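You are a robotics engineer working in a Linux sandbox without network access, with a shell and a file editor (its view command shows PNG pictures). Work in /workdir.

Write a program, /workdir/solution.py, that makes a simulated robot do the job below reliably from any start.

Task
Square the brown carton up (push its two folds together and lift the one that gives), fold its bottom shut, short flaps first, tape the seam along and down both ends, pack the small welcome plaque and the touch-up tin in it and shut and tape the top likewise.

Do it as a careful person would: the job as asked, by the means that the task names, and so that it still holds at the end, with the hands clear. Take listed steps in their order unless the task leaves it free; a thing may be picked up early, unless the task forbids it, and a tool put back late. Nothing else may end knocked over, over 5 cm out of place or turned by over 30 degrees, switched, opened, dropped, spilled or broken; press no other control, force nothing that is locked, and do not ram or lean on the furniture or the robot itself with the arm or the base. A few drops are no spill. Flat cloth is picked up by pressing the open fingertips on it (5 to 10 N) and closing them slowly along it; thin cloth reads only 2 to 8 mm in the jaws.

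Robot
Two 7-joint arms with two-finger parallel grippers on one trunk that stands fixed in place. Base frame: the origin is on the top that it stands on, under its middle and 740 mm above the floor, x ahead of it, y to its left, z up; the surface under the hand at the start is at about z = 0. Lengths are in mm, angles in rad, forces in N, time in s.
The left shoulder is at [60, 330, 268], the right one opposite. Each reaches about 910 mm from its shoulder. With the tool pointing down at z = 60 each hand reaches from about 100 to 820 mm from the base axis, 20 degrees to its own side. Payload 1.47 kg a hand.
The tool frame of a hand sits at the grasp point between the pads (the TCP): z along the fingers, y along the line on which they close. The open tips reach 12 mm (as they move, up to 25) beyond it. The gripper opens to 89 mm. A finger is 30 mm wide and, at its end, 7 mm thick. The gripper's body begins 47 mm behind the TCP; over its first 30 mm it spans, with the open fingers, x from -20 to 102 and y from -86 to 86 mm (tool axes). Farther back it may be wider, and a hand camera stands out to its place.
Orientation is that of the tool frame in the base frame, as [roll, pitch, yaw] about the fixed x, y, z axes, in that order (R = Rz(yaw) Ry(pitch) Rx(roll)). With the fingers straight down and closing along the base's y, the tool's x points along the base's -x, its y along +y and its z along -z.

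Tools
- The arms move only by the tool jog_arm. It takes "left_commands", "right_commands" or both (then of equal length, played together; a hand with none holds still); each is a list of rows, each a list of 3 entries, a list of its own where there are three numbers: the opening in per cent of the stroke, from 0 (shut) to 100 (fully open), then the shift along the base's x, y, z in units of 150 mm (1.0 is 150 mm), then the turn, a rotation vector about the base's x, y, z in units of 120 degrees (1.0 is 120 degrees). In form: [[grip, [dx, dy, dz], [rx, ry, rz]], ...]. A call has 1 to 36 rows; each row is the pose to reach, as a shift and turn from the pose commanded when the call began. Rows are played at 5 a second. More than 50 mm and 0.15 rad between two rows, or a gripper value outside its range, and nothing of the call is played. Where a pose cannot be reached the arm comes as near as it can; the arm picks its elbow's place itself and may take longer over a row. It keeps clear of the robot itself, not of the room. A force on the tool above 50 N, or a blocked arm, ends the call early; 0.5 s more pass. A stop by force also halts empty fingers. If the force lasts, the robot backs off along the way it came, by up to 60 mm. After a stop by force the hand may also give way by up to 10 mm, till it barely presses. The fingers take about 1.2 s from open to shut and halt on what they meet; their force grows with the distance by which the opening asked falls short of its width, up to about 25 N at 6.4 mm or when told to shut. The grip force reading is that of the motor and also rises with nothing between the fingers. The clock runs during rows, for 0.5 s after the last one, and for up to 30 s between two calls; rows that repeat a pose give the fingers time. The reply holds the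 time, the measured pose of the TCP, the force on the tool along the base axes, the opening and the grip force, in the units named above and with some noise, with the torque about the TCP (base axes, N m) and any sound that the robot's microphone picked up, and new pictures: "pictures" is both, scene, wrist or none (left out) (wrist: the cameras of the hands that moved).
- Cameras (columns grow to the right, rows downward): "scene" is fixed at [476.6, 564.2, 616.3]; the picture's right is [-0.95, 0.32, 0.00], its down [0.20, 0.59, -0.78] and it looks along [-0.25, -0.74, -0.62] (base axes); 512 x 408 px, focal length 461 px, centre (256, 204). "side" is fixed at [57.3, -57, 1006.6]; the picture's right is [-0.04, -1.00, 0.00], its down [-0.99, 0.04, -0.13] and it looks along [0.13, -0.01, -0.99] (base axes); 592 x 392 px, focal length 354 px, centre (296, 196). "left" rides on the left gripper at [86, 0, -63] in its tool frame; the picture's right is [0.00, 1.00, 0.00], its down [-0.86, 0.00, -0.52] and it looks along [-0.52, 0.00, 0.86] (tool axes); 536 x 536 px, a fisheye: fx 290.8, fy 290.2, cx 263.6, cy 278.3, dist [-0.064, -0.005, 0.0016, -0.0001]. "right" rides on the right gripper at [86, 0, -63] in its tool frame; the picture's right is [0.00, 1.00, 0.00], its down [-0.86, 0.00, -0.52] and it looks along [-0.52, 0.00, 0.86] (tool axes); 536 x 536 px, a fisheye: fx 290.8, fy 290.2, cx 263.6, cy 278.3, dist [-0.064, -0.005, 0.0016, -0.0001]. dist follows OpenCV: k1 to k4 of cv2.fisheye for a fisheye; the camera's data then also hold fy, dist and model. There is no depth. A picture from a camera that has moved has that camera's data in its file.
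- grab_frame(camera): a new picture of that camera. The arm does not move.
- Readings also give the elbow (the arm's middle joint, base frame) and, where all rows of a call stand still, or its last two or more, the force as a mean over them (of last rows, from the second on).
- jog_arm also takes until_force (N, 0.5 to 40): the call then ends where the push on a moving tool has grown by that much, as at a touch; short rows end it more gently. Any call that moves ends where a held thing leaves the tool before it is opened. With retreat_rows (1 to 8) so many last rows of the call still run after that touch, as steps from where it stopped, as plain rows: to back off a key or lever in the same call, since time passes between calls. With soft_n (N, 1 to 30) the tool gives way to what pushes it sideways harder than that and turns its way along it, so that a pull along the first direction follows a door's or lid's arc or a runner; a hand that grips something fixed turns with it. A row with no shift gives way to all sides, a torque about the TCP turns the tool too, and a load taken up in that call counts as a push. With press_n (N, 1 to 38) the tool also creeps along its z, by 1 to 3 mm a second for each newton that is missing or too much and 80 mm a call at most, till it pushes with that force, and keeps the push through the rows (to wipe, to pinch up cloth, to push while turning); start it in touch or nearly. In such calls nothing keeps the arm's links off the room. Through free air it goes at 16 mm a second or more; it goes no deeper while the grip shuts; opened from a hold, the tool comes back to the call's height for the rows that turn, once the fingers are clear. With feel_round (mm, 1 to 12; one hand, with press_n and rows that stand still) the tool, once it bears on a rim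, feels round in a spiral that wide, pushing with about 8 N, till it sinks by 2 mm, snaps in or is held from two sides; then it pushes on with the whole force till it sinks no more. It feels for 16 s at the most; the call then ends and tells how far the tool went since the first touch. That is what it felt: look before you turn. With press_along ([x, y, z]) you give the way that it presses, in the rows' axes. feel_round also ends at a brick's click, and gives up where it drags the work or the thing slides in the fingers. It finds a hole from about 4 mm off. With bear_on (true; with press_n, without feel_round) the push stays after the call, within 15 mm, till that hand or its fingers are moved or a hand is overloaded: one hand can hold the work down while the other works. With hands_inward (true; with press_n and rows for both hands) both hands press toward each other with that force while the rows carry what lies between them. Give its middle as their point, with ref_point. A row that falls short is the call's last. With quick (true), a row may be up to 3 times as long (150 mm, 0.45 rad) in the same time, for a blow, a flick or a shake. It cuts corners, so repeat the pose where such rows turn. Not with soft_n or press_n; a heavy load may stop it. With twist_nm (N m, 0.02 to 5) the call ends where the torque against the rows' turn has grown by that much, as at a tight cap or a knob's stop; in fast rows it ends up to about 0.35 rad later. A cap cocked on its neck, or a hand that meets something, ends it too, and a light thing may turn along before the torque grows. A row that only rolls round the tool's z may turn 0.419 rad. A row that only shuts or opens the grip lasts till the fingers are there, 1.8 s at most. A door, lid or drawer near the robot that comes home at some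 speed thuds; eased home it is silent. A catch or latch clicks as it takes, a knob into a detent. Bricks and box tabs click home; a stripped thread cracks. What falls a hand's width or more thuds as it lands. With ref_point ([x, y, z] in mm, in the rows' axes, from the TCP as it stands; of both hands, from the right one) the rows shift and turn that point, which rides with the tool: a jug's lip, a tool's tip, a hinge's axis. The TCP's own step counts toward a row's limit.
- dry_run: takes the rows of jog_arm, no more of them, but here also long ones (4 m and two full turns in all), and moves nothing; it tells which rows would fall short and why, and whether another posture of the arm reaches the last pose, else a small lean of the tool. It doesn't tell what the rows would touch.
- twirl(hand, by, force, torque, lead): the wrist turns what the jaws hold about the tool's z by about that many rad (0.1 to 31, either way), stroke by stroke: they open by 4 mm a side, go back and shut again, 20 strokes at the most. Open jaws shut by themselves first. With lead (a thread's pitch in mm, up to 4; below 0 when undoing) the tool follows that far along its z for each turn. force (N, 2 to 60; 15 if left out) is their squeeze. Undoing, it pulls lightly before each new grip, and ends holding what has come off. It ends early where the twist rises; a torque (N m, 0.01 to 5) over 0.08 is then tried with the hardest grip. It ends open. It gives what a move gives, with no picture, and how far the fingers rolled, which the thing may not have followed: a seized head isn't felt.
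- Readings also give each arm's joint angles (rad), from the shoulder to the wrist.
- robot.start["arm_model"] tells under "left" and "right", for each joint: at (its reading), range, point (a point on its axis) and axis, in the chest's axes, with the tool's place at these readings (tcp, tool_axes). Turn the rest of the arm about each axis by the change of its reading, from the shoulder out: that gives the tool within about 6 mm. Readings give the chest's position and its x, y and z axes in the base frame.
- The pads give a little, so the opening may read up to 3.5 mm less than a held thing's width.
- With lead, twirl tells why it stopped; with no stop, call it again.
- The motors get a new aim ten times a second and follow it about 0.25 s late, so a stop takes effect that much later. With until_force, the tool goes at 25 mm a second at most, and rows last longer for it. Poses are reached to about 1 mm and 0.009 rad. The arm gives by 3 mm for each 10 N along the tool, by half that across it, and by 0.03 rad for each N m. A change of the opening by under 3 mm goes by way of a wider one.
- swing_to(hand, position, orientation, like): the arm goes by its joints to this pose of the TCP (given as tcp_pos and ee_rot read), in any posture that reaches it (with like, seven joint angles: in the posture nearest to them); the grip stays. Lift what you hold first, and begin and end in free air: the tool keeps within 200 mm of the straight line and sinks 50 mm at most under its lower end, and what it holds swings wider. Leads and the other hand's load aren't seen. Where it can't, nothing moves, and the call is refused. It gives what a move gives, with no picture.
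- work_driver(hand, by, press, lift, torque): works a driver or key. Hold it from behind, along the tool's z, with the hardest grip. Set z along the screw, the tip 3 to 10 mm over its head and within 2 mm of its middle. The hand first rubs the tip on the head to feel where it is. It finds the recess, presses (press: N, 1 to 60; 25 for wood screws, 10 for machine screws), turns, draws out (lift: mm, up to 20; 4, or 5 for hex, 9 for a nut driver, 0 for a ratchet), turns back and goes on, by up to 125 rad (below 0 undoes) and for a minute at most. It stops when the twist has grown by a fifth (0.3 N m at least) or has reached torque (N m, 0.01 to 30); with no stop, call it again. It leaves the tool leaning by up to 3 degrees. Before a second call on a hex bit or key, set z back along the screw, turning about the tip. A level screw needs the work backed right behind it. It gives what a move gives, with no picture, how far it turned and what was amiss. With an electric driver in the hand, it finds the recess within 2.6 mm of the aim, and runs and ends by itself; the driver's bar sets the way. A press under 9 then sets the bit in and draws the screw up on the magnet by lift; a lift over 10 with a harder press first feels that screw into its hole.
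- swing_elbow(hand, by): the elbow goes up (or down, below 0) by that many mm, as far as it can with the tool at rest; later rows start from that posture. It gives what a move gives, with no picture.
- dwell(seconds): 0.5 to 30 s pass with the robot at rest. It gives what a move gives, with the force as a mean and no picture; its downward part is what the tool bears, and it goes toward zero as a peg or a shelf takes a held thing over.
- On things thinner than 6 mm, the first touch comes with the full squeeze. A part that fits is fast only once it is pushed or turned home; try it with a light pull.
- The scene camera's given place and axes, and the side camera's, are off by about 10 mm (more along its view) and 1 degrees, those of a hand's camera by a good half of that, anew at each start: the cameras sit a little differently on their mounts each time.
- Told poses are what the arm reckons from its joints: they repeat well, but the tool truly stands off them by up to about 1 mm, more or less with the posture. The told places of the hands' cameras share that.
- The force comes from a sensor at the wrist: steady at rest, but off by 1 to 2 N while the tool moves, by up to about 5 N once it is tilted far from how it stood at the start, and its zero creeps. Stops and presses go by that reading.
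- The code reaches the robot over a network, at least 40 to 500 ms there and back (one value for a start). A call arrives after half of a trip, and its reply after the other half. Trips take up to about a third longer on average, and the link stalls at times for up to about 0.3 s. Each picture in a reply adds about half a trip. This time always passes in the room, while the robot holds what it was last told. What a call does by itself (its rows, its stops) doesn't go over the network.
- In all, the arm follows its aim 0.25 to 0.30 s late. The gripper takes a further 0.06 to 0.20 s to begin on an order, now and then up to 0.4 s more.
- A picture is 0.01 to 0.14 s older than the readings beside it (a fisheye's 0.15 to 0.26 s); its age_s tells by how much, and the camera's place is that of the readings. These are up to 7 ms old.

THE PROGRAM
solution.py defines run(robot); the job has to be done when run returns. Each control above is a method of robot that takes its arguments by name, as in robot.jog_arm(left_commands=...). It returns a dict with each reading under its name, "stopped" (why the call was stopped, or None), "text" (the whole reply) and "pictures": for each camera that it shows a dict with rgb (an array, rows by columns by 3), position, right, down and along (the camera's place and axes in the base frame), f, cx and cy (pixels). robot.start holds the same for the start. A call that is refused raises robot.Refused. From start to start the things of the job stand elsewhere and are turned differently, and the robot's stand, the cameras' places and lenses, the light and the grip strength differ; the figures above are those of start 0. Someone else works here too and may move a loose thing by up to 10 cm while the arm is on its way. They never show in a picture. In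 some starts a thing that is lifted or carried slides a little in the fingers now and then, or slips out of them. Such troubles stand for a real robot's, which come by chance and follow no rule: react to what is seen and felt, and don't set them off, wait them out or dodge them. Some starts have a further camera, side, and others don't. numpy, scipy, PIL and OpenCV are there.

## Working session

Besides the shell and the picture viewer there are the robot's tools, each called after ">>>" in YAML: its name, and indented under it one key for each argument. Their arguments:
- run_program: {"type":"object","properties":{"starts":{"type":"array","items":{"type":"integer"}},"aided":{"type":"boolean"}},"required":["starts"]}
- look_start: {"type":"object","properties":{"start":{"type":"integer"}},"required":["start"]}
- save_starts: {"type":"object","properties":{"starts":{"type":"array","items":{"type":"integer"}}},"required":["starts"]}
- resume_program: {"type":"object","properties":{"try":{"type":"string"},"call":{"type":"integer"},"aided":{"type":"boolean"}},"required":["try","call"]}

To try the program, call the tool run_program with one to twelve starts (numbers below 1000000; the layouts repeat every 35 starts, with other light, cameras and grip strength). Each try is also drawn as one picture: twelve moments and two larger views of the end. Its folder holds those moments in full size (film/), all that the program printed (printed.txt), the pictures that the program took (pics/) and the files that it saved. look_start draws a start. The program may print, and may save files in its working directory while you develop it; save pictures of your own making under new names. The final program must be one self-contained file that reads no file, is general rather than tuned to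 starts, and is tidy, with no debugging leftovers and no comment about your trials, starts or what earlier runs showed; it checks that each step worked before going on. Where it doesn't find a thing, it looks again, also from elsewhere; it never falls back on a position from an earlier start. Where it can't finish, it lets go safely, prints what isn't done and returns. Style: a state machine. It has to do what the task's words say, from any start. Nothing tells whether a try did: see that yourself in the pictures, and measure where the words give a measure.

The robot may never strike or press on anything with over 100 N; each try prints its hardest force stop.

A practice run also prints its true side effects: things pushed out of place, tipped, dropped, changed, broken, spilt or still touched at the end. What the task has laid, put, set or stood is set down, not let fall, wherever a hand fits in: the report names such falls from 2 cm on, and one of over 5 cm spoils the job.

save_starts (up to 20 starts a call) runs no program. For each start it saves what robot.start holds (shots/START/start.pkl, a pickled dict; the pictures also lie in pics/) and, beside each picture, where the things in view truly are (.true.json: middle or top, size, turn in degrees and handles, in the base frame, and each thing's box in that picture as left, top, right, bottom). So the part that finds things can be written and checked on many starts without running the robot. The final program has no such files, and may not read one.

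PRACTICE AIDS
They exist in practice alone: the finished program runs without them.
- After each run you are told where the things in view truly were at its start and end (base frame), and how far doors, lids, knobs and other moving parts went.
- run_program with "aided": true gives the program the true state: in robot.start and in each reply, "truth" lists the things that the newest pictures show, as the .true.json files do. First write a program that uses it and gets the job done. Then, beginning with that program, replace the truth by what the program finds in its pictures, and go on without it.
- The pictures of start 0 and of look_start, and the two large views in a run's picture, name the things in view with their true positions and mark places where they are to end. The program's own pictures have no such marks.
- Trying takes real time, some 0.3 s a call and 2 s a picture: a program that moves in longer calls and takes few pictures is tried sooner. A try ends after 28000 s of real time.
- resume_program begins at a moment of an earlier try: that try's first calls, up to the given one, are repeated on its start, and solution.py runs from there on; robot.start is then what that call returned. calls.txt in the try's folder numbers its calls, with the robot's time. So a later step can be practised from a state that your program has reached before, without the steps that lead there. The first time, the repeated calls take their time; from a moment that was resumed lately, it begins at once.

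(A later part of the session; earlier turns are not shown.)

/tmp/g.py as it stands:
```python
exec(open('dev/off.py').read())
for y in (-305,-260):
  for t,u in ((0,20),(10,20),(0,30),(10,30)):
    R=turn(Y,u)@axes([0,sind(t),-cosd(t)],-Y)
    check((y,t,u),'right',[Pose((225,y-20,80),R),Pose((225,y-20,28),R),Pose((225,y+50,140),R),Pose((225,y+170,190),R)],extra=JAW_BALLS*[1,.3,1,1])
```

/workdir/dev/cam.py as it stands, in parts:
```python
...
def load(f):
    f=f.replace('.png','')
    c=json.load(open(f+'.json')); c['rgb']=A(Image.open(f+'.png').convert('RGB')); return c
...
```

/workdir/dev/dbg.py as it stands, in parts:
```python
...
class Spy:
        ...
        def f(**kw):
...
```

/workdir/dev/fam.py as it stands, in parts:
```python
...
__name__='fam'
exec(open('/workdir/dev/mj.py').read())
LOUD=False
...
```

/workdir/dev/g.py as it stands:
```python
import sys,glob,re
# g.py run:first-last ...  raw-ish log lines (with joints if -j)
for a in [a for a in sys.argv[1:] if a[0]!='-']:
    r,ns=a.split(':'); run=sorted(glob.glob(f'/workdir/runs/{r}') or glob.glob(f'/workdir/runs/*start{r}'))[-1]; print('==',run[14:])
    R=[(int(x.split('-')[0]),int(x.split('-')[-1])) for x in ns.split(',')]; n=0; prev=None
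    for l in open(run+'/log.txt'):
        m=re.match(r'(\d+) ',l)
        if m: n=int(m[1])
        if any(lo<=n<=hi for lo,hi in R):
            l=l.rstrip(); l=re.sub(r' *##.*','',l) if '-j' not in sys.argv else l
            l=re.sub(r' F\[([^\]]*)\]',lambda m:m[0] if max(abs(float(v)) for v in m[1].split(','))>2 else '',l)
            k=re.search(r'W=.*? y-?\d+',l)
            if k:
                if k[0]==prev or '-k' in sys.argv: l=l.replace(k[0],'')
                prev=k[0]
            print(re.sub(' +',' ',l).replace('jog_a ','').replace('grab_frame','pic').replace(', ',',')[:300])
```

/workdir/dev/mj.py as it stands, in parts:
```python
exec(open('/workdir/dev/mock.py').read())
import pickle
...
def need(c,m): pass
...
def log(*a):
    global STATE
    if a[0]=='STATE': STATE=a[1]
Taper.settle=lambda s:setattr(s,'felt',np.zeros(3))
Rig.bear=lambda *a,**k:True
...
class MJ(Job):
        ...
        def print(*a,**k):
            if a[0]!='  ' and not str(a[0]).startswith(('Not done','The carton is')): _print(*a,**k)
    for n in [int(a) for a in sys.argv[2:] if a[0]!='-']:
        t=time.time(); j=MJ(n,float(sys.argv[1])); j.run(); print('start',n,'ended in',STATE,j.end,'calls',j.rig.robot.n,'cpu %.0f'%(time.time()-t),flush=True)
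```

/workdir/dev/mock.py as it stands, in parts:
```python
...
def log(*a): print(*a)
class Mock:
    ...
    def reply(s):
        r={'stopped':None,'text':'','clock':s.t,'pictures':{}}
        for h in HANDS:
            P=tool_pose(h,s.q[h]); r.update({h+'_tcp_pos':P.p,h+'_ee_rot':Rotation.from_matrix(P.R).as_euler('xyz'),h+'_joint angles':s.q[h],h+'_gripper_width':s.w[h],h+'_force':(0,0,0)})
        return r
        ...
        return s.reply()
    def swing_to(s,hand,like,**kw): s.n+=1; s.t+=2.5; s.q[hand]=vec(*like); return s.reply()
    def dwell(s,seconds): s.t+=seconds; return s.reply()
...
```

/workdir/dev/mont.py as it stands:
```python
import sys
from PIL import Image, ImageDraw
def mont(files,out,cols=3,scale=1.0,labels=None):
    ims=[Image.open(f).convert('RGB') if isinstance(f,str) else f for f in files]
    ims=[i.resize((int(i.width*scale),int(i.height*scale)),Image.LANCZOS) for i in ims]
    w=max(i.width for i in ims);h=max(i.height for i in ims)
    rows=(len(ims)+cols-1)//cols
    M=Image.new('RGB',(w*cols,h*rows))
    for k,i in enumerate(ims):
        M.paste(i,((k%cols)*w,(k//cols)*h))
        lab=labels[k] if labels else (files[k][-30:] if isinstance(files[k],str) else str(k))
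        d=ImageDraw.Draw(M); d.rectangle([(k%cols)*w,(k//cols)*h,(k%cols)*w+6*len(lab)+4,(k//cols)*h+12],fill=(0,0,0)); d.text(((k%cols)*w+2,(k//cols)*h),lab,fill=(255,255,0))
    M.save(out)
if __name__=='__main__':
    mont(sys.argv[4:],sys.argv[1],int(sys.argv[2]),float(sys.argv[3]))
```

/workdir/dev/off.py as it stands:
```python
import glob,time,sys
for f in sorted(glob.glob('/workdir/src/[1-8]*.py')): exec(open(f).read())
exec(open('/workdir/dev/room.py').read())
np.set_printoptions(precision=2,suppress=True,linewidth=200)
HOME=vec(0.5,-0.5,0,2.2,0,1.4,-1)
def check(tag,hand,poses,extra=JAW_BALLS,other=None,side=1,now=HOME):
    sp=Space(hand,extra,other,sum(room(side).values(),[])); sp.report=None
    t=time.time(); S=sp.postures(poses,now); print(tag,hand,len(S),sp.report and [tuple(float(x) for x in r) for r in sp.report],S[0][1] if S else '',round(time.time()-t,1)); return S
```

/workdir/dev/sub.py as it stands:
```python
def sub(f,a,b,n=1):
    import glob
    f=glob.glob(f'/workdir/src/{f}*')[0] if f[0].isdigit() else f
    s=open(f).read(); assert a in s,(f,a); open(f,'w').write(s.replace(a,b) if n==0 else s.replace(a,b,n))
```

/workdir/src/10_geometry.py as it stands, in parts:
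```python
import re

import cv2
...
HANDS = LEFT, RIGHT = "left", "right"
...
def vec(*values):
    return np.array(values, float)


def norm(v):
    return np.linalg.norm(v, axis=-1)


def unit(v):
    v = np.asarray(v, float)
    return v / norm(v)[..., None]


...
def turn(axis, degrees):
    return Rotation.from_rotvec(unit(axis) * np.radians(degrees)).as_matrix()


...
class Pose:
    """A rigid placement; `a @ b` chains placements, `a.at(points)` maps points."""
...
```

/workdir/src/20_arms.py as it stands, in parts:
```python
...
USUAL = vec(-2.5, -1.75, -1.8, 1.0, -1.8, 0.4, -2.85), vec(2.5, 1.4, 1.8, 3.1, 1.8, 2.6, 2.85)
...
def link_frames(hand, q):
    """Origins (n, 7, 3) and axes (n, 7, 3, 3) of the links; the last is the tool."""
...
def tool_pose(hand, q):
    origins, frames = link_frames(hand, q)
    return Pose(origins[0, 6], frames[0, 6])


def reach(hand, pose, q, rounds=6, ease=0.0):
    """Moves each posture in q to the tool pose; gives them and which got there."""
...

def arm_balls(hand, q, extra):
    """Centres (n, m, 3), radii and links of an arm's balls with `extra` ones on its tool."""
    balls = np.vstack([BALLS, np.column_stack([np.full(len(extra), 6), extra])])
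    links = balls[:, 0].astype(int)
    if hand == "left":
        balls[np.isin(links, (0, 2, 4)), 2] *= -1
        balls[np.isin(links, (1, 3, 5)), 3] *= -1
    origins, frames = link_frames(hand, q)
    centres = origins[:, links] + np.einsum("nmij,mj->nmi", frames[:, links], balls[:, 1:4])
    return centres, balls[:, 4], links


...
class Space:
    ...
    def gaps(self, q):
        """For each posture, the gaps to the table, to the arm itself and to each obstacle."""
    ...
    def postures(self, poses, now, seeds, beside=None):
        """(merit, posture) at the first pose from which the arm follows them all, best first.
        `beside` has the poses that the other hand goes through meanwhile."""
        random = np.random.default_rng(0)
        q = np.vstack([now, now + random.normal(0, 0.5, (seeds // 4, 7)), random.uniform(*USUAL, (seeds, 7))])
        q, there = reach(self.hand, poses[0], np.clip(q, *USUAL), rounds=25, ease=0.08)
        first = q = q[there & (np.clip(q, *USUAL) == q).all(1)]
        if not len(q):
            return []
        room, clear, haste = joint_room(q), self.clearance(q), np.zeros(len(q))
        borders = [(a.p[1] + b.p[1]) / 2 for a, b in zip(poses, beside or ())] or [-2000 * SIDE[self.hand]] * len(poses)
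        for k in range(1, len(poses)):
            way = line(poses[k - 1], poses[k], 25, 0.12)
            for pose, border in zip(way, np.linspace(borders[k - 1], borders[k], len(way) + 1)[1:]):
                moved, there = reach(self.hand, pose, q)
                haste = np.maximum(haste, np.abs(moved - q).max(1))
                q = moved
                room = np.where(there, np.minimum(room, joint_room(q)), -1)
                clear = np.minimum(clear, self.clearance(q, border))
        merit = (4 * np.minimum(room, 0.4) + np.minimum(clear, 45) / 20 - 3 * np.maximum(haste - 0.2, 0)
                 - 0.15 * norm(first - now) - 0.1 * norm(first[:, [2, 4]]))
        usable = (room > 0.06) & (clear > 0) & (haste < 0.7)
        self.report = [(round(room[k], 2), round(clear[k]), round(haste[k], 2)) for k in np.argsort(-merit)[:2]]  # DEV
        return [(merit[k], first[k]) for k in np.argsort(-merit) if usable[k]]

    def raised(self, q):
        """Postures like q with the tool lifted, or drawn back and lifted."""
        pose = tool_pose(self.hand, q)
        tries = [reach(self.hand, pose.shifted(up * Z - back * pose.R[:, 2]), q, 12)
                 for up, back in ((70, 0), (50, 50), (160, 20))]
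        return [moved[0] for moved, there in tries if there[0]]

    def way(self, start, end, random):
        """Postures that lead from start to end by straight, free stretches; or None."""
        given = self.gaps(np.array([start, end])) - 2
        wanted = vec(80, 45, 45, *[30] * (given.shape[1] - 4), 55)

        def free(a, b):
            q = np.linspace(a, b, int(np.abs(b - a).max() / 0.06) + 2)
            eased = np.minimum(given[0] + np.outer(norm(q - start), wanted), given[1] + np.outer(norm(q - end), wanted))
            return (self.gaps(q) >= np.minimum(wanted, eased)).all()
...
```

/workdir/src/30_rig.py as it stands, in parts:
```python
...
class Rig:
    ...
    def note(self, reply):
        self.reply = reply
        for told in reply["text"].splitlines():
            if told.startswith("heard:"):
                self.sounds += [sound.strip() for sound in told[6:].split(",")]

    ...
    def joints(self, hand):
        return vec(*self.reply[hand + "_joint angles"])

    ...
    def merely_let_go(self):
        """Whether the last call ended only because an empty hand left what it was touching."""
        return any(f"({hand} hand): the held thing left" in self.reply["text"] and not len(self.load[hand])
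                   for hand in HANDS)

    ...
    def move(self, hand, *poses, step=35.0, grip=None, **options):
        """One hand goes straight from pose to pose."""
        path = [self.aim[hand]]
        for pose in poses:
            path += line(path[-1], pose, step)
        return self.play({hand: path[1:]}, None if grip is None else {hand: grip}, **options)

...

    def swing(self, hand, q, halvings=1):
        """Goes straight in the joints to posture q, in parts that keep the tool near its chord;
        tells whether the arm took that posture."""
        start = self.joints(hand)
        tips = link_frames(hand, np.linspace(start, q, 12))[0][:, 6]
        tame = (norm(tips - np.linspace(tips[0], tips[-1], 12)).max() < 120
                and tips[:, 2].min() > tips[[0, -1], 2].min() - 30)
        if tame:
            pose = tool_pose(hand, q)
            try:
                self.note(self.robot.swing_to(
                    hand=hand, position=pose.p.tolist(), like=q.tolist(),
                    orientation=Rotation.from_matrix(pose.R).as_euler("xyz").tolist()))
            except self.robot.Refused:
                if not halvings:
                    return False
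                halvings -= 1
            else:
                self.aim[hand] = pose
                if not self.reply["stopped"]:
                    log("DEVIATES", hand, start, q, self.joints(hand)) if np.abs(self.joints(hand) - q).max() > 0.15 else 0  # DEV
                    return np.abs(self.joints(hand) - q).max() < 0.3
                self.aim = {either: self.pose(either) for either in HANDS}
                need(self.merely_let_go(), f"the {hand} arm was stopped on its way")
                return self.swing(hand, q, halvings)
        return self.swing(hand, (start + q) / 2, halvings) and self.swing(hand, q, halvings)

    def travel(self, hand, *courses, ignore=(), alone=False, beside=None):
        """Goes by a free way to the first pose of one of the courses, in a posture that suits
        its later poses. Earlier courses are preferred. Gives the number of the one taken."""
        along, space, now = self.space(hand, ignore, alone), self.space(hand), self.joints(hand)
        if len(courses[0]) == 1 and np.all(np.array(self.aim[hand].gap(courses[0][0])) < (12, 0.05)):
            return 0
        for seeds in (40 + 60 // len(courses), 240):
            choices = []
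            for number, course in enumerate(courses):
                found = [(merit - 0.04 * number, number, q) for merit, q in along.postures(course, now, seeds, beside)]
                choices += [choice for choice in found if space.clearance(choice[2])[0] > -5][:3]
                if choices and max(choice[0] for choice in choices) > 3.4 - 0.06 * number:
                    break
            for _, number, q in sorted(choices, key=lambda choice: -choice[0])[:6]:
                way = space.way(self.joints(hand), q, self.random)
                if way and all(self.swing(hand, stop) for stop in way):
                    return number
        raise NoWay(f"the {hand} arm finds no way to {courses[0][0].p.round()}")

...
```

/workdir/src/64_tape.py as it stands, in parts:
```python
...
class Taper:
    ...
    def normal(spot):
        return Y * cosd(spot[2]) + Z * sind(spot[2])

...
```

```bash
cd /workdir && export OMP_NUM_THREADS=1 && cp -r src /tmp/src_049 && python3 - <<'E'
exec(open('dev/sub.py').read())
s=open('src/20_arms.py').read()
a=s.index("    def way(self, start, end, random):")
s=s[:a]+'''    def between(self, a, b, share=0.5, detour=0, noise=0):
        """A posture between a and b whose tool is between theirs in height, reach and tilt, too."""
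        weights, middle = vec(1 - share, share), a + share * (b - a)
        origins, frames = link_frames(self.hand, [a, b, middle])
        out, R = (origins[:, 6] - origins[:, 0]) * (1, 1, 0), frames[2, 6]
        p = origins[0, 0] * (1, 1, 0) + unit(out[2]) * (weights @ norm(out[:2])) + weights @ origins[:2, 6, 2] * Z
        up = R @ unit(weights @ frames[:2, 6, 2] + 1e-6)
        q, there = reach(self.hand, Pose(p + detour, turn(Z, 180) @ turn(up + Z, 180) @ R), middle + noise, 12)
        return q[0] if there[0] else middle

    def stops(self, a, b, depth=3):
        """Postures after a up to b, so close that the tool neither soars nor sinks between them."""
        origins, frames = link_frames(self.hand, np.linspace(a, b, 9))
        tips, ups = origins[:, 6], frames[:, 6, 2]
        bow = tips - np.linspace(tips[0], tips[-1], 9)
        if not depth or (norm(bow).max() < 110 and -30 < bow[:, 2].min() and bow[:, 2].max() < 60
                         and norm(ups - np.linspace(ups[0], ups[-1], 9)).max() < 0.45):
            return [b]
        middle = self.between(a, b)
        return self.stops(a, middle, depth - 1) + self.stops(middle, b, depth - 1)

    def way(self, start, end, random):
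        """Postures that lead from start to end by straight, free stretches; or None."""
        given = self.gaps(np.array([start, end])) - 2
        wanted = vec(80, 45, 45, *[30] * (given.shape[1] - 4), 55)

        def free(a, b):
            stops = [a] + self.stops(a, b)
            q = np.vstack([np.linspace(c, d, int(np.abs(d - c).max() / 0.06) + 2) for c, d in zip(stops, stops[1:])])
            eased = np.minimum(given[0] + np.outer(norm(q - start), wanted), given[1] + np.outer(norm(q - end), wanted))
            return (self.gaps(q) >= np.minimum(wanted, eased)).all()

        def shortened(path):
            short = [start]
            while path:
                k = next(k for k in range(len(path) - 1, -1, -1) if k == 0 or free(short[-1], path[k]))
                short += self.stops(short[-1], path[k])
                path = path[k + 1:]
            return short

        def effort(path):
            highest = link_frames(self.hand, path)[0][:, 6, 2].max()
            return norm(np.diff(path, axis=0)).sum() + 0.3 * len(path) + highest / 100

        if free(start, end):
            return self.stops(start, end)
        trees, found = ([[start]], [[end]]), []
        aims = self.raised(start) + self.raised(end)
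        for attempt in range(500):
            if len(found) > 3 or (found and attempt > 60):
                break
            if attempt < len(aims):
                aim = aims[attempt]
            else:
                aim = self.between(start, end, random.random(), random.normal((0, 0, 60), 60 + attempt / 3),
                                   random.normal(0, 0.2 + attempt / 300, 7))
                if (self.gaps(aim) < wanted).any() or (np.clip(aim, *USUAL) != aim).any():
                    continue
            joined = []
            for tree in trees:
                nearest = sorted(tree, key=lambda path: norm(path[-1] - aim) + 0.3 * len(path))[:2]
                path = next((path for path in nearest if free(path[-1], aim)), None)
                if path is not None:
                    tree.append(path + [aim])
                    joined.append(path)
            if len(joined) == 2:
                found.append(shortened(joined[0][1:] + [aim] + joined[1][::-1]))
        return min(found, key=effort)[1:] if found else None


'''
open('src/20_arms.py','w').write(s)
s=open('src/30_rig.py').read()
a=s.index("    def swing(self"); b=s.index("    def travel(self")
s=s[:a]+'''    def swing(self, hand, q):
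        """Goes straight in the joints to posture q; tells whether the arm took that posture.
        With the tool upturned or over the elbow, swing_to would choose another one: rows go there."""
        start = self.joints(hand)  # DEV
        pose, elbow = tool_pose(hand, q), link_frames(hand, q)[0][0, 3]
        if pose.R[2, 2] < 0.275 and pose.p[2] < elbow[2] - 20:
            with contextlib.suppress(self.robot.Refused):
                self.note(self.robot.swing_to(hand=hand, position=pose.p.tolist(), like=q.tolist(),
                                              orientation=Rotation.from_matrix(pose.R).as_euler("xyz").tolist()))
                self.aim[hand] = pose
                if self.reply["stopped"]:
                    self.aim = {either: self.pose(either) for either in HANDS}
                    need(self.merely_let_go(), f"the {hand} arm was stopped on its way")
        if self.aim[hand] is not pose:
            log("ROWS", hand, start, q)  # DEV
            rest = [tool_pose(hand, posture) for posture in np.linspace(self.joints(hand), q, 7)[1:]]
            need(self.move(hand, *rest) or not self.reply["stopped"], f"the {hand} arm was stopped on its way")
        log("DEVIATES", hand, start, q, self.joints(hand)) if np.abs(self.joints(hand) - q).max() > 0.15 else 0  # DEV
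        return np.abs(self.joints(hand) - q).max() < 0.3

'''+s[b:]
open('src/30_rig.py','w').write(s)
sub('10','import re\n','import contextlib\nimport re\n')
sub('/workdir/dev/mj.py',"    if a[0]=='STATE': STATE=a[1]","    if a[0]=='STATE': STATE=a[1]\n    if a[0] in('ROWS','DEVIATES') and '-r' in sys.argv: print(STATE,*a,tool_pose(a[1],a[3]).p.round())")
sub('/workdir/dev/mock.py',"s.n+=1; s.t+=2.5; s.q[hand]=vec(*like); return s.reply()","s.n+=1; s.t+=2.5; s.q[hand]=vec(*like); s.sw=getattr(s,'sw',0)+1; s.hi=getattr(s,'hi',[])+[round(kw['position'][2])]*(len(s.rig.load[hand])>0); return s.reply()")
sub('/workdir/dev/mj.py',"'calls',j.rig.robot.n,","'calls',j.rig.robot.n,'swings',j.rig.robot.sw,'carried',j.rig.robot.hi if '-r' in sys.argv else max(j.rig.robot.hi+[0]),")
E
(python3 dev/mj.py 2 1 26 3 -r & python3 dev/mj.py 2 8 30 5 -r; wait) 2>&1 | sed 's/  */ /g'
```

```text
fold_short ROWS left [ 0.95 -0.34 -0.6 1.99 0.33 2.07 2.73] [ 0.71 -0.57 -0.16 1.57 0.25 1.91 2.24] [260. 157. 579.]
fold_short DEVIATES left [ 0.95 -0.34 -0.6 1.99 0.33 2.07 2.73] [ 0.71 -0.57 -0.16 1.57 0.25 1.91 2.24] [ 1.09 -0.62 -0.31 1.58 0.09 1.88 2.42] [260. 157. 579.]
tape ROWS left [-0.24 -1.11 0.54 2.65 1.15 1.72 -1.8 ] [-0.45 -1.27 0.39 2.08 0.86 1.99 -0.8 ] [179. 67. 464.]
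inspect_tape ROWS left [ 2.13 -1.08 -0.32 2.81 -1.11 1.19 -1.71] [ 2.03 -1.53 0.02 2.82 -0.79 1.74 -1.8 ] [176. 160. 340.]
tack ROWS right [-0.27 -0.59 0.29 2.88 0.63 1.46 1.4 ] [-0.1 -1.08 -0.03 2.14 0.43 2.14 1.7 ] [ 147. -242. 459.]
tack ROWS right [-0.98 -1.66 -1.5 2.81 -0.72 1.49 -1.35] [-0.75 -1.62 -0.95 2.54 -0.26 1.65 -1.13] [ 49. -530. 304.]
start 8 ended in inspect_tape top calls 336 swings 136 carried [248, 302, 126, 148, 318, 505, 464, 445, 274, 131, 266, 418, 291, 249, 324, 267, 379, 360, 201, 131] cpu 26
fold_short ROWS left [ 0.95 -0.34 -0.6 1.99 0.33 2.07 2.73] [ 0.71 -0.57 -0.16 1.57 0.25 1.91 2.24] [260. 157. 579.]
fold_short DEVIATES left [ 0.95 -0.34 -0.6 1.99 0.33 2.07 2.73] [ 0.71 -0.57 -0.16 1.57 0.25 1.91 2.24] [ 1.09 -0.62 -0.31 1.58 0.09 1.88 2.42] [260. 157. 579.]
tack ROWS right [-0.45 -1.01 -0.53 2.43 0.03 1.73 -0.52] [ 0.14 -0.69 -0.2 1.92 0.77 2.47 0.35] [ 129. -217. 538.]
tack DEVIATES right [-0.45 -1.01 -0.53 2.43 0.03 1.73 -0.52] [ 0.14 -0.69 -0.2 1.92 0.77 2.47 0.35] [-0.17 -0.66 -0.06 1.89 0.78 2.6 0.18] [ 129. -217. 538.]
tape ROWS left [-0.24 -1.11 0.54 2.65 1.16 1.71 -1.79] [-0.26 -1.5 0.58 2.4 0.81 1.87 -0.41] [162. 77. 340.]
tape ROWS left [-0.41 -1.59 0.54 2.38 0.87 1.99 -0.5 ] [-0.36 -1.29 0.46 2.19 0.7 2.24 1. ] [111. 109. 384.]
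tape DEVIATES left [-0.41 -1.59 0.54 2.38 0.87 1.99 -0.5 ] [-0.36 -1.29 0.46 2.19 0.7 2.24 1. ] [-0.81 -1.48 0.39 2.13 0.74 2.54 0.63] [111. 109. 384.]
tape ROWS left [-0.81 -1.48 0.39 2.13 0.74 2.54 0.63] [-0.65 -0.87 0.25 1.9 0.58 2.23 1.21] [224. 216. 488.]
tape DEVIATES left [-0.81 -1.48 0.39 2.13 0.74 2.54 0.63] [-0.65 -0.87 0.25 1.9 0.58 2.23 1.21] [-1.14 -0.98 0.33 1.85 0.67 2.47 0.87] [224. 216. 488.]
inspect_tape ROWS left [ 1.51 -0.03 -0.61 1.45 -0.1 2.31 -0.15] [ 0.79 -0.58 -0.2 1.57 0.22 1.9 2.28] [260. 157. 579.]
tack ROWS right [-0.8 -1.67 -1.54 2.81 -0.81 1.32 -1.19] [-0.58 -1.64 -0.97 2.56 -0.36 1.5 -0.97] [ 81. -569. 304.]
start 1 ended in inspect_tape top calls 346 swings 144 carried [332, 309, 227, 130, 148, 335, 464, 445, 274, 131, 212, 242, 288, 249, 244, 299, 267, 379, 360, 201, 131] cpu 31
tape ROWS left [-0.18 -1.09 0.52 2.66 1.14 1.68 -1.78] [-0.68 -1.09 0.51 2. 0.53 2.08 0.02] [237. 169. 432.]
tape DEVIATES left [-0.18 -1.09 0.52 2.66 1.14 1.68 -1.78] [-0.68 -1.09 0.51 2. 0.53 2.08 0.02] [-0.84 -1.17 0.5 1.98 0.58 2.16 -0.1 ] [237. 169. 432.]
inspect_tape ROWS left [ 1.51 -0.03 -0.6 1.45 -0.1 2.31 -0.14] [ 0.79 -0.58 -0.2 1.57 0.22 1.9 2.28] [260. 157. 579.]
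pack_plaque ROWS right [ 0.46 -1.07 -0.43 2.7 0.34 1.56 -0.39] [ 0.37 -0.96 -0.1 2.08 0.25 1.94 1.52] [ 195. -236. 468.]
pack_plaque DEVIATES right [ 0.46 -1.07 -0.43 2.7 0.34 1.56 -0.39] [ 0.37 -0.96 -0.1 2.08 0.25 1.94 1.52] [-0.12 -0.94 0.04 2.06 0.4 2.06 1.2 ] [ 195. -236. 468.]
tack ROWS right [-0.27 -0.58 0.29 2.88 0.63 1.46 1.4 ] [-0.34 -0.68 -0.11 1.75 0.35 2.23 1.36] [ 224. -331. 523.]
tack ROWS right [-0.8 -1.67 -1.54 2.81 -0.81 1.32 -1.19] [-0.58 -1.64 -0.97 2.56 -0.36 1.5 -0.97] [ 81. -569. 304.]
start 26 ended in inspect_tape top calls 340 swings 140 carried [200, 130, 148, 304, 490, 464, 445, 201, 131, 239, 336, 249, 324, 267, 379, 360, 201, 131] cpu 21
tack ROWS right [-0.54 -1.41 -1.53 2.76 -0.68 1.03 -1.24] [-0.5 -1.72 -0.95 2.63 -0.41 1.48 -0.88] [ 114. -559. 299.]
tack DEVIATES right [-0.54 -1.41 -1.53 2.76 -0.68 1.03 -1.24] [-0.5 -1.72 -0.95 2.63 -0.41 1.48 -0.88] [-0.63 -1.55 -0.94 2.64 -0.27 1.41 -1.04] [ 114. -559. 299.]
tack ROWS right [-0.63 -1.55 -0.94 2.64 -0.27 1.41 -1.04] [ 0.55 -0.98 -0.55 2.09 0.36 2.15 0.47] [ 167. -305. 471.]
tack DEVIATES right [-0.63 -1.55 -0.94 2.64 -0.27 1.41 -1.04] [ 0.55 -0.98 -0.55 2.09 0.36 2.15 0.47] [-0.11 -0.73 -0.3 2.03 0.45 2.37 -0.03] [ 167. -305. 471.]
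tack ROWS right [-0.11 -0.73 -0.3 2.03 0.45 2.37 -0.03] [-0.1 -0.61 -0.32 1.75 0.56 2.52 0.08] [ 167. -305. 541.]
tape ROWS left [-0.23 -1.02 0.31 2.6 0.92 1.74 -1.84] [-0.61 -1.21 0.56 2.16 0.64 1.91 -0.26] [251. 137. 396.]
tape ROWS left [-0.75 -1.29 0.55 2.14 0.7 2. -0.35] [-0.97 -1.02 0.42 1.94 0.87 2.28 1.34] [260. 150. 470.]
tape DEVIATES left [-0.75 -1.29 0.55 2.14 0.7 2. -0.35] [-0.97 -1.02 0.42 1.94 0.87 2.28 1.34] [-1.3 -1.14 0.4 1.9 0.96 2.52 1.13] [260. 150. 470.]
tape ROWS left [-1.3 -1.14 0.4 1.9 0.96 2.52 1.13] [-0.94 -1.01 0.42 1.94 0.86 2.26 1.35] [260. 150. 470.]
tape DEVIATES left [-1.3 -1.14 0.4 1.9 0.96 2.52 1.13] [-0.94 -1.01 0.42 1.94 0.86 2.26 1.35] [-1.3 -1.14 0.4 1.9 0.96 2.52 1.13] [260. 150. 470.]
tape ROWS left [-1.3 -1.14 0.4 1.9 0.96 2.52 1.13] [-0.94 -1.01 0.42 1.94 0.86 2.26 1.35] [260. 150. 470.]
tape DEVIATES left [-1.3 -1.14 0.4 1.9 0.96 2.52 1.13] [-0.94 -1.01 0.42 1.94 0.86 2.26 1.35] [-1.3 -1.14 0.4 1.9 0.96 2.52 1.13] [260. 150. 470.]
tape ROWS left [-1.3 -1.14 0.4 1.9 0.96 2.52 1.13] [-0.95 -1.01 0.42 1.94 0.86 2.27 1.35] [260. 150. 470.]
tape DEVIATES left [-1.3 -1.14 0.4 1.9 0.96 2.52 1.13] [-0.95 -1.01 0.42 1.94 0.86 2.27 1.35] [-1.3 -1.14 0.4 1.9 0.96 2.52 1.13] [260. 150. 470.]
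tape ROWS left [-1.3 -1.14 0.4 1.9 0.96 2.52 1.13] [-0.94 -1.01 0.42 1.94 0.86 2.26 1.35] [260. 150. 470.]
tape DEVIATES left [-1.3 -1.14 0.4 1.9 0.96 2.52 1.13] [-0.94 -1.01 0.42 1.94 0.86 2.26 1.35] [-1.3 -1.14 0.4 1.9 0.96 2.52 1.13] [260. 150. 470.]
tape ROWS left [-1.3 -1.14 0.4 1.9 0.96 2.52 1.13] [-0.94 -1.01 0.42 1.94 0.86 2.26 1.35] [260. 150. 470.]
tape DEVIATES left [-1.3 -1.14 0.4 1.9 0.96 2.52 1.13] [-0.94 -1.01 0.42 1.94 0.86 2.26 1.35] [-1.3 -1.14 0.4 1.9 0.96 2.52 1.13] [260. 150. 470.]
tape ROWS left [-1.3 -1.14 0.4 1.9 0.96 2.52 1.13] [-0.97 -1.02 0.42 1.94 0.87 2.28 1.34] [260. 150. 470.]
tape DEVIATES left [-1.3 -1.14 0.4 1.9 0.96 2.52 1.13] [-0.97 -1.02 0.42 1.94 0.87 2.28 1.34] [-1.3 -1.14 0.4 1.9 0.96 2.52 1.13] [260. 150. 470.]
tape ROWS left [-1.3 -1.14 0.4 1.9 0.96 2.52 1.13] [-0.96 -1.02 0.42 1.94 0.87 2.27 1.34] [260. 150. 470.]
tape DEVIATES left [-1.3 -1.14 0.4 1.9 0.96 2.52 1.13] [-0.96 -1.02 0.42 1.94 0.87 2.27 1.34] [-1.3 -1.14 0.4 1.9 0.96 2.52 1.13] [260. 150. 470.]
tape ROWS left [-1.3 -1.14 0.4 1.9 0.96 2.52 1.13] [-0.95 -1.01 0.42 1.94 0.86 2.27 1.35] [260. 150. 470.]
tape DEVIATES left [-1.3 -1.14 0.4 1.9 0.96 2.52 1.13] [-0.95 -1.01 0.42 1.94 0.86 2.27 1.35] [-1.3 -1.14 0.4 1.9 0.96 2.52 1.13] [260. 150. 470.]
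tape ROWS left [-1.3 -1.14 0.4 1.9 0.96 2.52 1.13] [-0.96 -1.02 0.42 1.94 0.87 2.27 1.34] [260. 150. 470.]
tape DEVIATES left [-1.3 -1.14 0.4 1.9 0.96 2.52 1.13] [-0.96 -1.02 0.42 1.94 0.87 2.27 1.34] [-1.3 -1.14 0.4 1.9 0.96 2.52 1.13] [260. 150. 470.]
tape ROWS left [-1.3 -1.14 0.4 1.9 0.96 2.52 1.13] [-0.95 -1.01 0.42 1.94 0.86 2.27 1.35] [260. 150. 470.]
tape DEVIATES left [-1.3 -1.14 0.4 1.9 0.96 2.52 1.13] [-0.95 -1.01 0.42 1.94 0.86 2.27 1.35] [-1.3 -1.14 0.4 1.9 0.96 2.52 1.13] [260. 150. 470.]
tape ROWS left [-1.3 -1.14 0.4 1.9 0.96 2.52 1.13] [-0.94 -1.01 0.42 1.94 0.86 2.26 1.35] [260. 150. 470.]
tape DEVIATES left [-1.3 -1.14 0.4 1.9 0.96 2.52 1.13] [-0.94 -1.01 0.42 1.94 0.86 2.26 1.35] [-1.3 -1.14 0.4 1.9 0.96 2.52 1.13] [260. 150. 470.]
tape ROWS left [-1.3 -1.14 0.4 1.9 0.96 2.52 1.13] [-1.34 -0.94 0.39 1.6 1.02 2.6 1.26] [260. 150. 540.]
start 30 ended in inspect_tape top calls 361 swings 149 carried [293, 254, 215, 137, 130, 148, 464, 445, 131, 243, 320, 249, 302, 267, 381, 379, 360, 201, 131] cpu 34
tape ROWS left [-0.25 -1.11 0.53 2.65 1.15 1.73 -1.81] [-0.53 -1.15 0.42 2.15 0.44 2.03 0.03] [210. 198. 411.]
tape DEVIATES left [-0.25 -1.11 0.53 2.65 1.15 1.73 -1.81] [-0.53 -1.15 0.42 2.15 0.44 2.03 0.03] [-0.87 -1.29 0.43 2.12 0.54 2.19 -0.24] [210. 198. 411.]
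tack ROWS right [-0.8 -1.67 -1.54 2.81 -0.81 1.32 -1.19] [-0.58 -1.64 -0.97 2.56 -0.36 1.5 -0.97] [ 81. -569. 304.]
start 3 ended in inspect_tape top calls 348 swings 151 carried [268, 407, 337, 268, 199, 165, 130, 193, 192, 144, 324, 517, 464, 445, 201, 131, 176, 301, 249, 324, 267, 379, 360, 201, 131] cpu 28
tack ROWS right [-0.75 -1.39 -0.74 2.48 -0.23 1.75 -0.73] [-0.65 -0.96 -0.15 1.97 0.45 2.29 -0.28] [ 158. -316. 502.]
tape ROWS left [-0.24 -1.11 0.54 2.65 1.15 1.72 -1.8 ] [-0.29 -1.29 0.11 2.31 0.77 2.06 -1.32] [147. 151. 443.]
inspect_tape ROWS left [ 1.51 -0.03 -0.61 1.45 -0.1 2.31 -0.14] [ 0.79 -0.58 -0.2 1.57 0.22 1.9 2.28] [260. 157. 579.]
pack_plaque ROWS left [ 0.25 -0.86 0.08 2.3 0.43 1.58 1.91] [ 0.09 -1.04 -0.04 2.08 0.38 2.07 1.78] [158. 237. 478.]
pack_plaque DEVIATES left [ 0.25 -0.86 0.08 2.3 0.43 1.58 1.91] [ 0.09 -1.04 -0.04 2.08 0.38 2.07 1.78] [ 0.28 -1.05 -0.08 2.09 0.32 2.01 1.91] [158. 237. 478.]
tack ROWS right [-0.64 -1.62 -1.55 2.76 -0.83 1.21 -1.14] [-0.48 -1.59 -1. 2.52 -0.4 1.43 -0.95] [ 95. -599. 304.]
start 5 ended in inspect_tape top calls 344 swings 144 carried [199, 278, 318, 130, 148, 317, 464, 445, 274, 131, 347, 282, 249, 314, 267, 379, 360, 201, 131] cpu 32
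```

```bash
cd /workdir && export OMP_NUM_THREADS=1 && python3 - <<'E'
exec(open('dev/sub.py').read())
sub('20','''def arm_balls(hand''','''def poise(hand, q):
    """How far the elbow is over the tool and the tool from being upturned: below zero, swing_to
    takes another posture than the one that is asked."""
    origins, frames = link_frames(hand, q)
    return np.column_stack([origins[:, 3, 2] - origins[:, 6, 2] - 20, 55 - 200 * frames[:, 6, 2, 2]])


def arm_balls(hand''')
sub('20','''        given = self.gaps(np.array([start, end])) - 2
        wanted = vec(80, 45, 45, *[30] * (given.shape[1] - 4), 55)
''','''        def margins(q):
            gaps = self.gaps(q)
            return np.hstack([gaps - vec(80, 45, 45, *[30] * (gaps.shape[1] - 4), 55), poise(self.hand, q)])

        given = margins([start, end]) - 2
''')
sub('20','''            eased = np.minimum(given[0] + np.outer(norm(q - start), wanted), given[1] + np.outer(norm(q - end), wanted))
            return (self.gaps(q) >= np.minimum(wanted, eased)).all()
''','''            eased = np.minimum(given[0] + 40 * norm(q - start)[:, None], given[1] + 40 * norm(q - end)[:, None])
            return (margins(q) >= np.minimum(eased, 0)).all()
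''')
sub('20',"(self.gaps(aim) < wanted).any()","(margins(aim) < 0).any()")
sub('20',"- 0.15 * norm(first - now) - 0.1 * norm(first[:, [2, 4]]))","- 0.15 * norm(first - now) - 0.1 * norm(first[:, [2, 4]])\n                 + np.minimum(poise(self.hand, first)[:, 0] - 40, 0) / 50)")
E
(python3 dev/mj.py 2 1 26 3 -r & python3 dev/mj.py 2 8 30 5 -r; wait) 2>&1 | sed 's/  */ /g'
```

```text
start 8 ended in inspect_tape top calls 343 swings 148 carried [248, 302, 126, 148, 304, 485, 464, 445, 274, 131, 181, 250, 294, 249, 318, 267, 214, 353, 406, 379, 360, 201, 131] cpu 19
start 1 ended in inspect_tape top calls 349 swings 154 carried [213, 295, 236, 206, 191, 177, 130, 148, 321, 511, 464, 445, 201, 131, 178, 286, 249, 324, 267, 214, 399, 379, 360, 201, 131] cpu 27
start 26 ended in inspect_tape top calls 339 swings 144 carried [200, 130, 148, 345, 497, 464, 445, 274, 131, 170, 298, 249, 324, 267, 214, 432, 379, 360, 201, 131] cpu 23
start 30 ended in inspect_tape top calls 350 swings 155 carried [293, 254, 215, 137, 130, 148, 326, 520, 464, 445, 201, 131, 265, 295, 249, 324, 267, 181, 281, 405, 379, 360, 201, 131] cpu 32
start 5 ended in inspect_tape top calls 346 swings 151 carried [199, 278, 318, 130, 148, 309, 488, 464, 445, 274, 131, 125, 187, 284, 249, 324, 267, 435, 379, 360, 201, 131] cpu 27
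start 3 ended in inspect_tape top calls 348 swings 153 carried [268, 407, 337, 268, 199, 165, 130, 216, 144, 340, 514, 464, 445, 274, 131, 278, 280, 249, 324, 267, 325, 448, 379, 360, 201, 131] cpu 29
```

```bash
cd /workdir && export OMP_NUM_THREADS=1 && ls runs/050_start3 runs/050_start3/pics; cat runs/050_start3/printed.txt; python3 dev/g.py -k -j 049_start3:186-236 | cut -c1-260
```

```text
runs/050_start3:
calls.txt
film
film.png
log.txt
pics
printed.txt
solution.py

runs/050_start3/pics:
273_right.json
273_right.png
275_right.json
275_right.png
right {'name': 'red tape gun', 'centre': [251.0, -276.0, 27.0], 'size': [307.0, 125.0, 58.0], 'yaw': -148.0, 'tilt': 176, 'foot_top_z': [-13.0, 68.0], 'handles': [[339.0, -241.0, 21.0]]}
[183.88 307.19 125.29] [266.29 279.61  87.18] [-25.57   0.   -25.41] [ 203.1 -149.3  381.3]
== 049_start3
186 pic right
SEE box [205. -37. -2. 86. 86. 35. 41.] match 0.86/409 2 err [-1.2 -2. ] -0.1
187 354.0 R[260,-150,400] w49 ## [0.131,-0.869,0.141,2.292,0.482,1.616,1.847] [0.1,-0.13,-0.03]
188 swing 357.2 R[310,-423,261] w49 ## [-0.899,-0.771,0.014,2.674,0.627,1.408,-0.236] [0.1,-0.06,0.04]
189 swing 360.4 R[128,-537,131] w49 ## [-2.021,-0.677,-0.037,3.054,0.819,1.241,-2.365] [0.07,0.01,0.14]
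190 dwell 361.5 L[260,150,399] w89 R[128,-537,131] w49 ## [0.0,-0.888,0.204,2.288,0.541,1.658,1.772] [-2.021,-0.679,-0.035,3.054,0.819,1.241,-2.363] [0.06,-0.05,0.01] [0.06,0.04,0.13]
191 pic right
SEE tape gun [ 92. -533. -8.] match 0.97/162 1 err [0.3 0. ] 0.7
192 362.9 R[128,-538,86] w49 ## [-1.948,-0.45,-0.054,3.063,0.932,1.059,-2.548] [0.07,0.06,0.13]
193 365.8 R[128,-538,31] w49 ## [-1.859,-0.105,-0.072,3.009,1.168,0.902,-2.847] [0.08,0.05,0.14]
194 367.4 R[128,-538,31] w22 ## [-1.859,-0.105,-0.07,3.009,1.168,0.902,-2.847] [0.13,0.16,0.1]
195 369.4 R[128,-538,131] w0 ## [-1.998,-0.684,-0.054,3.056,0.81,1.225,-2.358] [0.08,0.01,0.15]
TROUBLE the tape gun is not in the hand
196 370.2 R[128,-538,131] w0 !! stopped in row 1 (right hand): the held thing left the tool; the commanded pose is now the measured one ## [-1.995,-0.679,-0.058,3.054,0.81,1.223,-2.36] [0.05,0.06,0.12]
197 371.6 R[109,-535,163] w0 ## [-2.056,-0.756,-0.119,2.993,0.689,1.358,-2.293] [0.09,0.09,0.14]
198 377.3 R[110,-535,290] w0 ## [-2.082,-0.925,-0.12,2.731,0.658,1.702,-2.028] [0.08,0.01,0.13]
STATE tack
199 swing 378.8 R[95,-533,464] w0 ## [-1.941,-0.813,-0.22,2.206,0.677,1.972,-1.721] [0.05,0.03,0.11]
200 swing 383.1 R[259,-150,400] w0 ## [-0.707,-1.08,0.44,2.224,0.812,2.025,1.393] [0.08,-0.05,0.0]
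201 dwell 384.2 L[260,150,399] w89 R[260,-150,400] w0 ## [0.0,-0.888,0.204,2.288,0.541,1.658,1.772] [-0.707,-1.079,0.438,2.222,0.812,2.026,1.393] [0.07,-0.08,0.01] [0.07,-0.05,0.0]
202 pic left
203 pic right
SEE box [205. -37. -2. 86. 86. 35. 41.] match 0.86/410 2 err [-1.3 -2.1] -0.1
204 386.4 R[259,-150,400] w48 ## [-0.707,-1.08,0.438,2.224,0.812,2.026,1.393] [0.05,-0.07,0.0]
205 swing 389.3 R[300,-444,297] w48 ## [-1.274,-0.869,0.14,2.642,0.782,1.587,-0.45] [0.07,0.0,0.1]
206 swing 392.3 R[128,-539,131] w48 ## [-2.025,-0.668,-0.023,3.047,0.824,1.239,-2.37] [0.07,0.05,0.14]
207 dwell 393.4 L[260,150,399] w89 R[128,-539,131] w48 ## [0.0,-0.888,0.204,2.288,0.541,1.658,1.772] [-2.025,-0.67,-0.021,3.047,0.824,1.239,-2.368] [0.09,-0.06,0.02] [0.07,0.02,0.14]
208 pic right
SEE tape gun [ 79. -535. -11.] match 0.94/156 1 err [ 0. -0.1] -0.1
209 swing 394.6 R[114,-542,131] w48 ## [-2.182,-0.656,0.082,3.033,0.862,1.286,-2.416] [0.07,0.07,0.11]
210 dwell 395.8 L[260,150,399] w89 R[115,-542,131] w48 ## [0.0,-0.888,0.204,2.288,0.541,1.658,1.772] [-2.182,-0.656,0.08,3.033,0.86,1.286,-2.416] [0.08,-0.1,0.04] [0.08,0.1,0.12]
211 pic right
SEE tape gun [ 79. -535. -11.] match 0.97/162 1 err [ 0.1 -0.1] -0.0
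212 397.2 R[114,-543,86] w48 ## [-2.126,-0.431,0.08,3.044,0.962,1.107,-2.581] [0.06,0.11,0.11]
213 400.0 R[115,-542,31] w48 ## [-2.059,-0.098,0.075,2.998,1.159,0.918,-2.847] [0.04,0.04,0.12]
214 401.6 R[115,-542,31] w22 ## [-2.059,-0.098,0.075,2.998,1.157,0.918,-2.845] [-0.02,0.07,0.01]
215 403.9 R[114,-542,131] F[0.2,-0.8,-3.5] w22 ## [-2.173,-0.661,0.073,3.033,0.857,1.283,-2.41] [0.05,0.4,0.11]
216 405.4 L[260,150,400] w89 ## [0.0,-0.888,0.202,2.286,0.541,1.66,1.773] [0.1,-0.07,0.01]
217 swing 410.2 L[207,47,368] w89 ## [-0.19,-1.016,0.424,2.459,1.054,1.768,-1.677] [0.06,-0.05,0.01]
218 swing 411.3 L[207,47,298] w89 ## [-0.237,-1.098,0.541,2.642,1.155,1.717,-1.798] [0.06,-0.07,0.03]
219 412.1 L[207,47,264] w89 ## [-0.227,-1.115,0.604,2.726,1.208,1.665,-1.85] [0.02,-0.12,0.0]
220 414.7 L[207,45,212] F[-1.8,-3.2,12.0] w91 ## [-0.204,-1.101,0.723,2.833,1.321,1.564,-1.934] [0.14,-0.11,-0.14]
221 415.5 L[207,45,210] F[-1.7,-2.3,12.3] w91 ## [-0.202,-1.101,0.728,2.84,1.328,1.559,-1.936] [0.11,-0.06,-0.11]
222 416.3 L[207,45,208] F[-1.4,-2.3,12.1] w91 ## [-0.202,-1.098,0.733,2.841,1.332,1.555,-1.939] [0.16,-0.06,-0.12]
223 417.2 L[207,45,206] F[-1.6,-2.0,11.7] w91 ## [-0.202,-1.094,0.738,2.845,1.335,1.552,-1.943] [0.12,-0.06,-0.1]
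224 418.0 L[207,46,205] F[-1.4,-2.5,14.2] w91 ## [-0.199,-1.096,0.738,2.848,1.34,1.548,-1.948] [0.03,-0.21,-0.09]
225 418.8 L[208,45,205] F[-1.5,-2.3,16.5] w91 ## [-0.199,-1.098,0.738,2.85,1.342,1.546,-1.95] [0.07,-0.22,-0.12]
226 swing 421.3 L[208,45,205] F[-1.3,-2.5,17.2] w91 R[34,-472,521] F[-0.3,-1.0,-4.0] w22 ## [-0.199,-1.094,0.74,2.848,1.342,1.546,-1.95] [-1.648,-0.798,-0.476,1.906,0.49,2.175,-1.213] [0.13,-0.17,-0.15] [0.12,0.35,0.15]
227 swing 422.7 L[208,45,205] F[-1.4,-2.5,17.0] w91 R[229,-358,500] F[-0.2,-0.9,-4.1] w22 ## [-0.201,-1.094,0.74,2.847,1.34,1.546,-1.951] [-1.14,-0.71,0.002,1.944,0.658,2.337,-0.66] [0.1,-0.12,-0.17] [-0.11,0.22,0.04]
228 swing 424.3 L[208,45,205] F[-1.1,-3.2,16.8] w91 R[203,-148,463] F[-0.6,-0.8,-5.1] w22 ## [-0.201,-1.094,0.74,2.848,1.342,1.546,-1.95] [-0.796,-0.621,0.55,1.958,0.845,2.562,-0.197] [0.16,-0.13,-0.16] [-0.14,-0.03,-0.11]
229 425.7 L[208,45,205] F[-1.0,-2.6,16.9] w91 R[203,-150,392] F[-0.7,-0.5,-5.0] w22 ## [-0.201,-1.094,0.74,2.848,1.34,1.545,-1.95] [-0.768,-0.677,0.597,2.176,0.785,2.421,-0.328] [0.15,-0.12,-0.16] [-0.18,-0.04,-0.09]
230 426.9 L[208,45,205] F[-1.1,-2.5,17.0] w91 R[203,-150,383] F[-0.8,-0.9,3.9] w22 ## [-0.201,-1.094,0.74,2.848,1.342,1.545,-1.95] [-0.764,-0.679,0.609,2.194,0.773,2.398,-0.33] [0.15,-0.14,-0.15] [0.51,0.07,0.0]
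231 429.6 L[208,45,205] F[-0.7,-2.6,16.9] w91 R[202,-205,382] w22 ## [-0.199,-1.094,0.74,2.848,1.342,1.545,-1.95] [-0.75,-0.625,0.497,2.201,0.602,2.396,-0.445] [0.16,-0.1,-0.16] [0.66,-0.04,-0.11]
232 430.4 L[208,45,205] F[-0.7,-3.0,16.9] w91 R[202,-205,382] F[-0.7,-1.0,4.9] w22 ## [-0.199,-1.094,0.74,2.848,1.342,1.545,-1.948] [-0.771,-0.628,0.51,2.201,0.602,2.403,-0.459] [0.19,-0.08,-0.16] [0.72,0.03,-0.07]
233 432.8 L[208,45,205] F[-1.0,-2.7,17.0] w91 R[200,-240,485] F[-0.8,-0.9,-5.5] w22 ## [-0.199,-1.094,0.74,2.848,1.342,1.545,-1.948] [-0.803,-0.506,0.445,1.801,0.51,2.644,-0.333] [0.18,-0.11,-0.13] [-0.1,-0.01,-0.13]
234 434.3 L[207,48,231] F[-0.4,-1.0,3.5] w89 !! stopped in row 5 (left hand): the held thing left the tool; the commanded pose is now the measured one ## [-0.201,-1.11,0.667,2.801,1.269,1.593,-1.892] [0.15,-0.06,0.01]
235 435.9 L[206,48,286] w89 ## [-0.213,-1.11,0.553,2.683,1.168,1.684,-1.803] [0.07,-0.09,0.03]
TROUBLE no tape came off the gun
STATE tack
236 swing 440.2 L[260,150,401] w89 ## [-0.888,-1.154,0.459,2.203,0.869,2.149,1.29] [0.08,-0.11,0.03]
```

```bash
cd /workdir && export OMP_NUM_THREADS=1 && python3 - <<'E'
import pickle,glob,sys
sys.path.insert(0,'dev')
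from mont import *
T=pickle.load(open('dev/truth.pkl','rb'))
for s in (16,27,0):
    print(s)
    for k,t in T[s].items():
        if 'flap' in k or 'wall' in k: continue
        print('  ',k,{a:b for a,b in t.items() if a not in('name','box')})
fs=sorted(glob.glob('shots/16/pics/*.png')+glob.glob('shots/27/pics/*.png')); fs=[f for f in fs if 'scene' in f or 'side' in f]; print(fs)
mont([Image.open(f) for f in fs],'/tmp/a.png',2,1.3,[f[6:] for f in fs])
print({s:(tuple(map(round,T[s]['red tape gun']['handles'][0][:2])),round(T[s]['red tape gun']['yaw'])) for s in T if 'red tape gun' in T[s]})
E
```

```text
16
   brown carton {'centre': [136.0, 77.0, 2.0], 'size': [240.0, 101.0, 4.0], 'yaw': 76.0, 'tilt': 0, 'foot_top_z': [0.0, 4.0]}
   small welcome plaque {'centre': [243.0, -167.0, 10.0], 'size': [200.0, 52.0, 19.0], 'yaw': 5.0, 'tilt': 0, 'foot_top_z': [0.0, 19.0]}
   brown carton inside {'top': [179.0, 66.0, 89.0], 'size': [228.0, 158.0], 'yaw': 76.0}
   touch-up tin {'centre': [72.0, -166.0, 23.0], 'size': [51.0, 51.0, 46.0], 'yaw': -110.0, 'tilt': 0, 'foot_top_z': [0.0, 46.0]}
27
   brown carton {'centre': [154.0, 76.0, 2.0], 'size': [240.0, 101.0, 4.0], 'yaw': 83.0, 'tilt': 0, 'foot_top_z': [0.0, 4.0]}
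   small welcome plaque {'centre': [20.0, -111.0, 10.0], 'size': [200.0, 52.0, 19.0], 'yaw': 7.0, 'tilt': 0, 'foot_top_z': [0.0, 19.0]}
   brown carton inside {'top': [198.0, 71.0, 89.0], 'size': [228.0, 158.0], 'yaw': 83.0}
   touch-up tin {'centre': [173.0, -157.0, 23.0], 'size': [51.0, 51.0, 46.0], 'yaw': 7.0, 'tilt': 0, 'foot_top_z': [0.0, 46.0]}
0
   brown carton {'centre': [138.0, -147.0, 2.0], 'size': [240.0, 101.0, 4.0], 'yaw': -86.0, 'tilt': 0, 'foot_top_z': [0.0, 4.0]}
   small welcome plaque {'centre': [291.0, 172.0, 10.0], 'size': [200.0, 52.0, 19.0], 'yaw': -50.0, 'tilt': 0, 'foot_top_z': [0.0, 19.0]}
   brown carton inside {'top': [93.0, -150.0, 89.0], 'size': [228.0, 158.0], 'yaw': -86.0}
   touch-up tin {'centre': [112.0, 67.0, 23.0], 'size': [51.0, 51.0, 46.0], 'yaw': 123.0, 'tilt': 0, 'foot_top_z': [0.0, 46.0]}
   carton leaflet {'centre': [548.0, -206.0, 133.0], 'size': [420.0, 193.0, 265.0], 'yaw': -102.0, 'tilt': 0, 'foot_top_z': [0.0, 265.0]}
   red tape gun {'centre': [161.0, -559.0, 29.0], 'size': [307.0, 125.0, 58.0], 'yaw': 17.0, 'tilt': 0, 'foot_top_z': [0.0, 58.0], 'handles': [[77.0, -603.0, 29.0]]}
['shots/16/pics/000_scene.png', 'shots/16/pics/000_side.png', 'shots/27/pics/000_scene.png', 'shots/27/pics/000_side.png']
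{0: ((77, -603), 17), 4: ((89, -587), 0), 5: ((74, -599), 0), 8: ((28, -532), 3), 9: ((88, -564), 12), 12: ((74, -599), 0), 13: ((108, -587), 21), 14: ((56, -499), -2), 15: ((97, -645), 12), 20: ((66, -582), 15), 21: ((95, -505), -29), 23: ((70, -616), 17), 25: ((98, -596), 22), 30: ((95, -611), 2), 34: ((74, -599), 0)}
```

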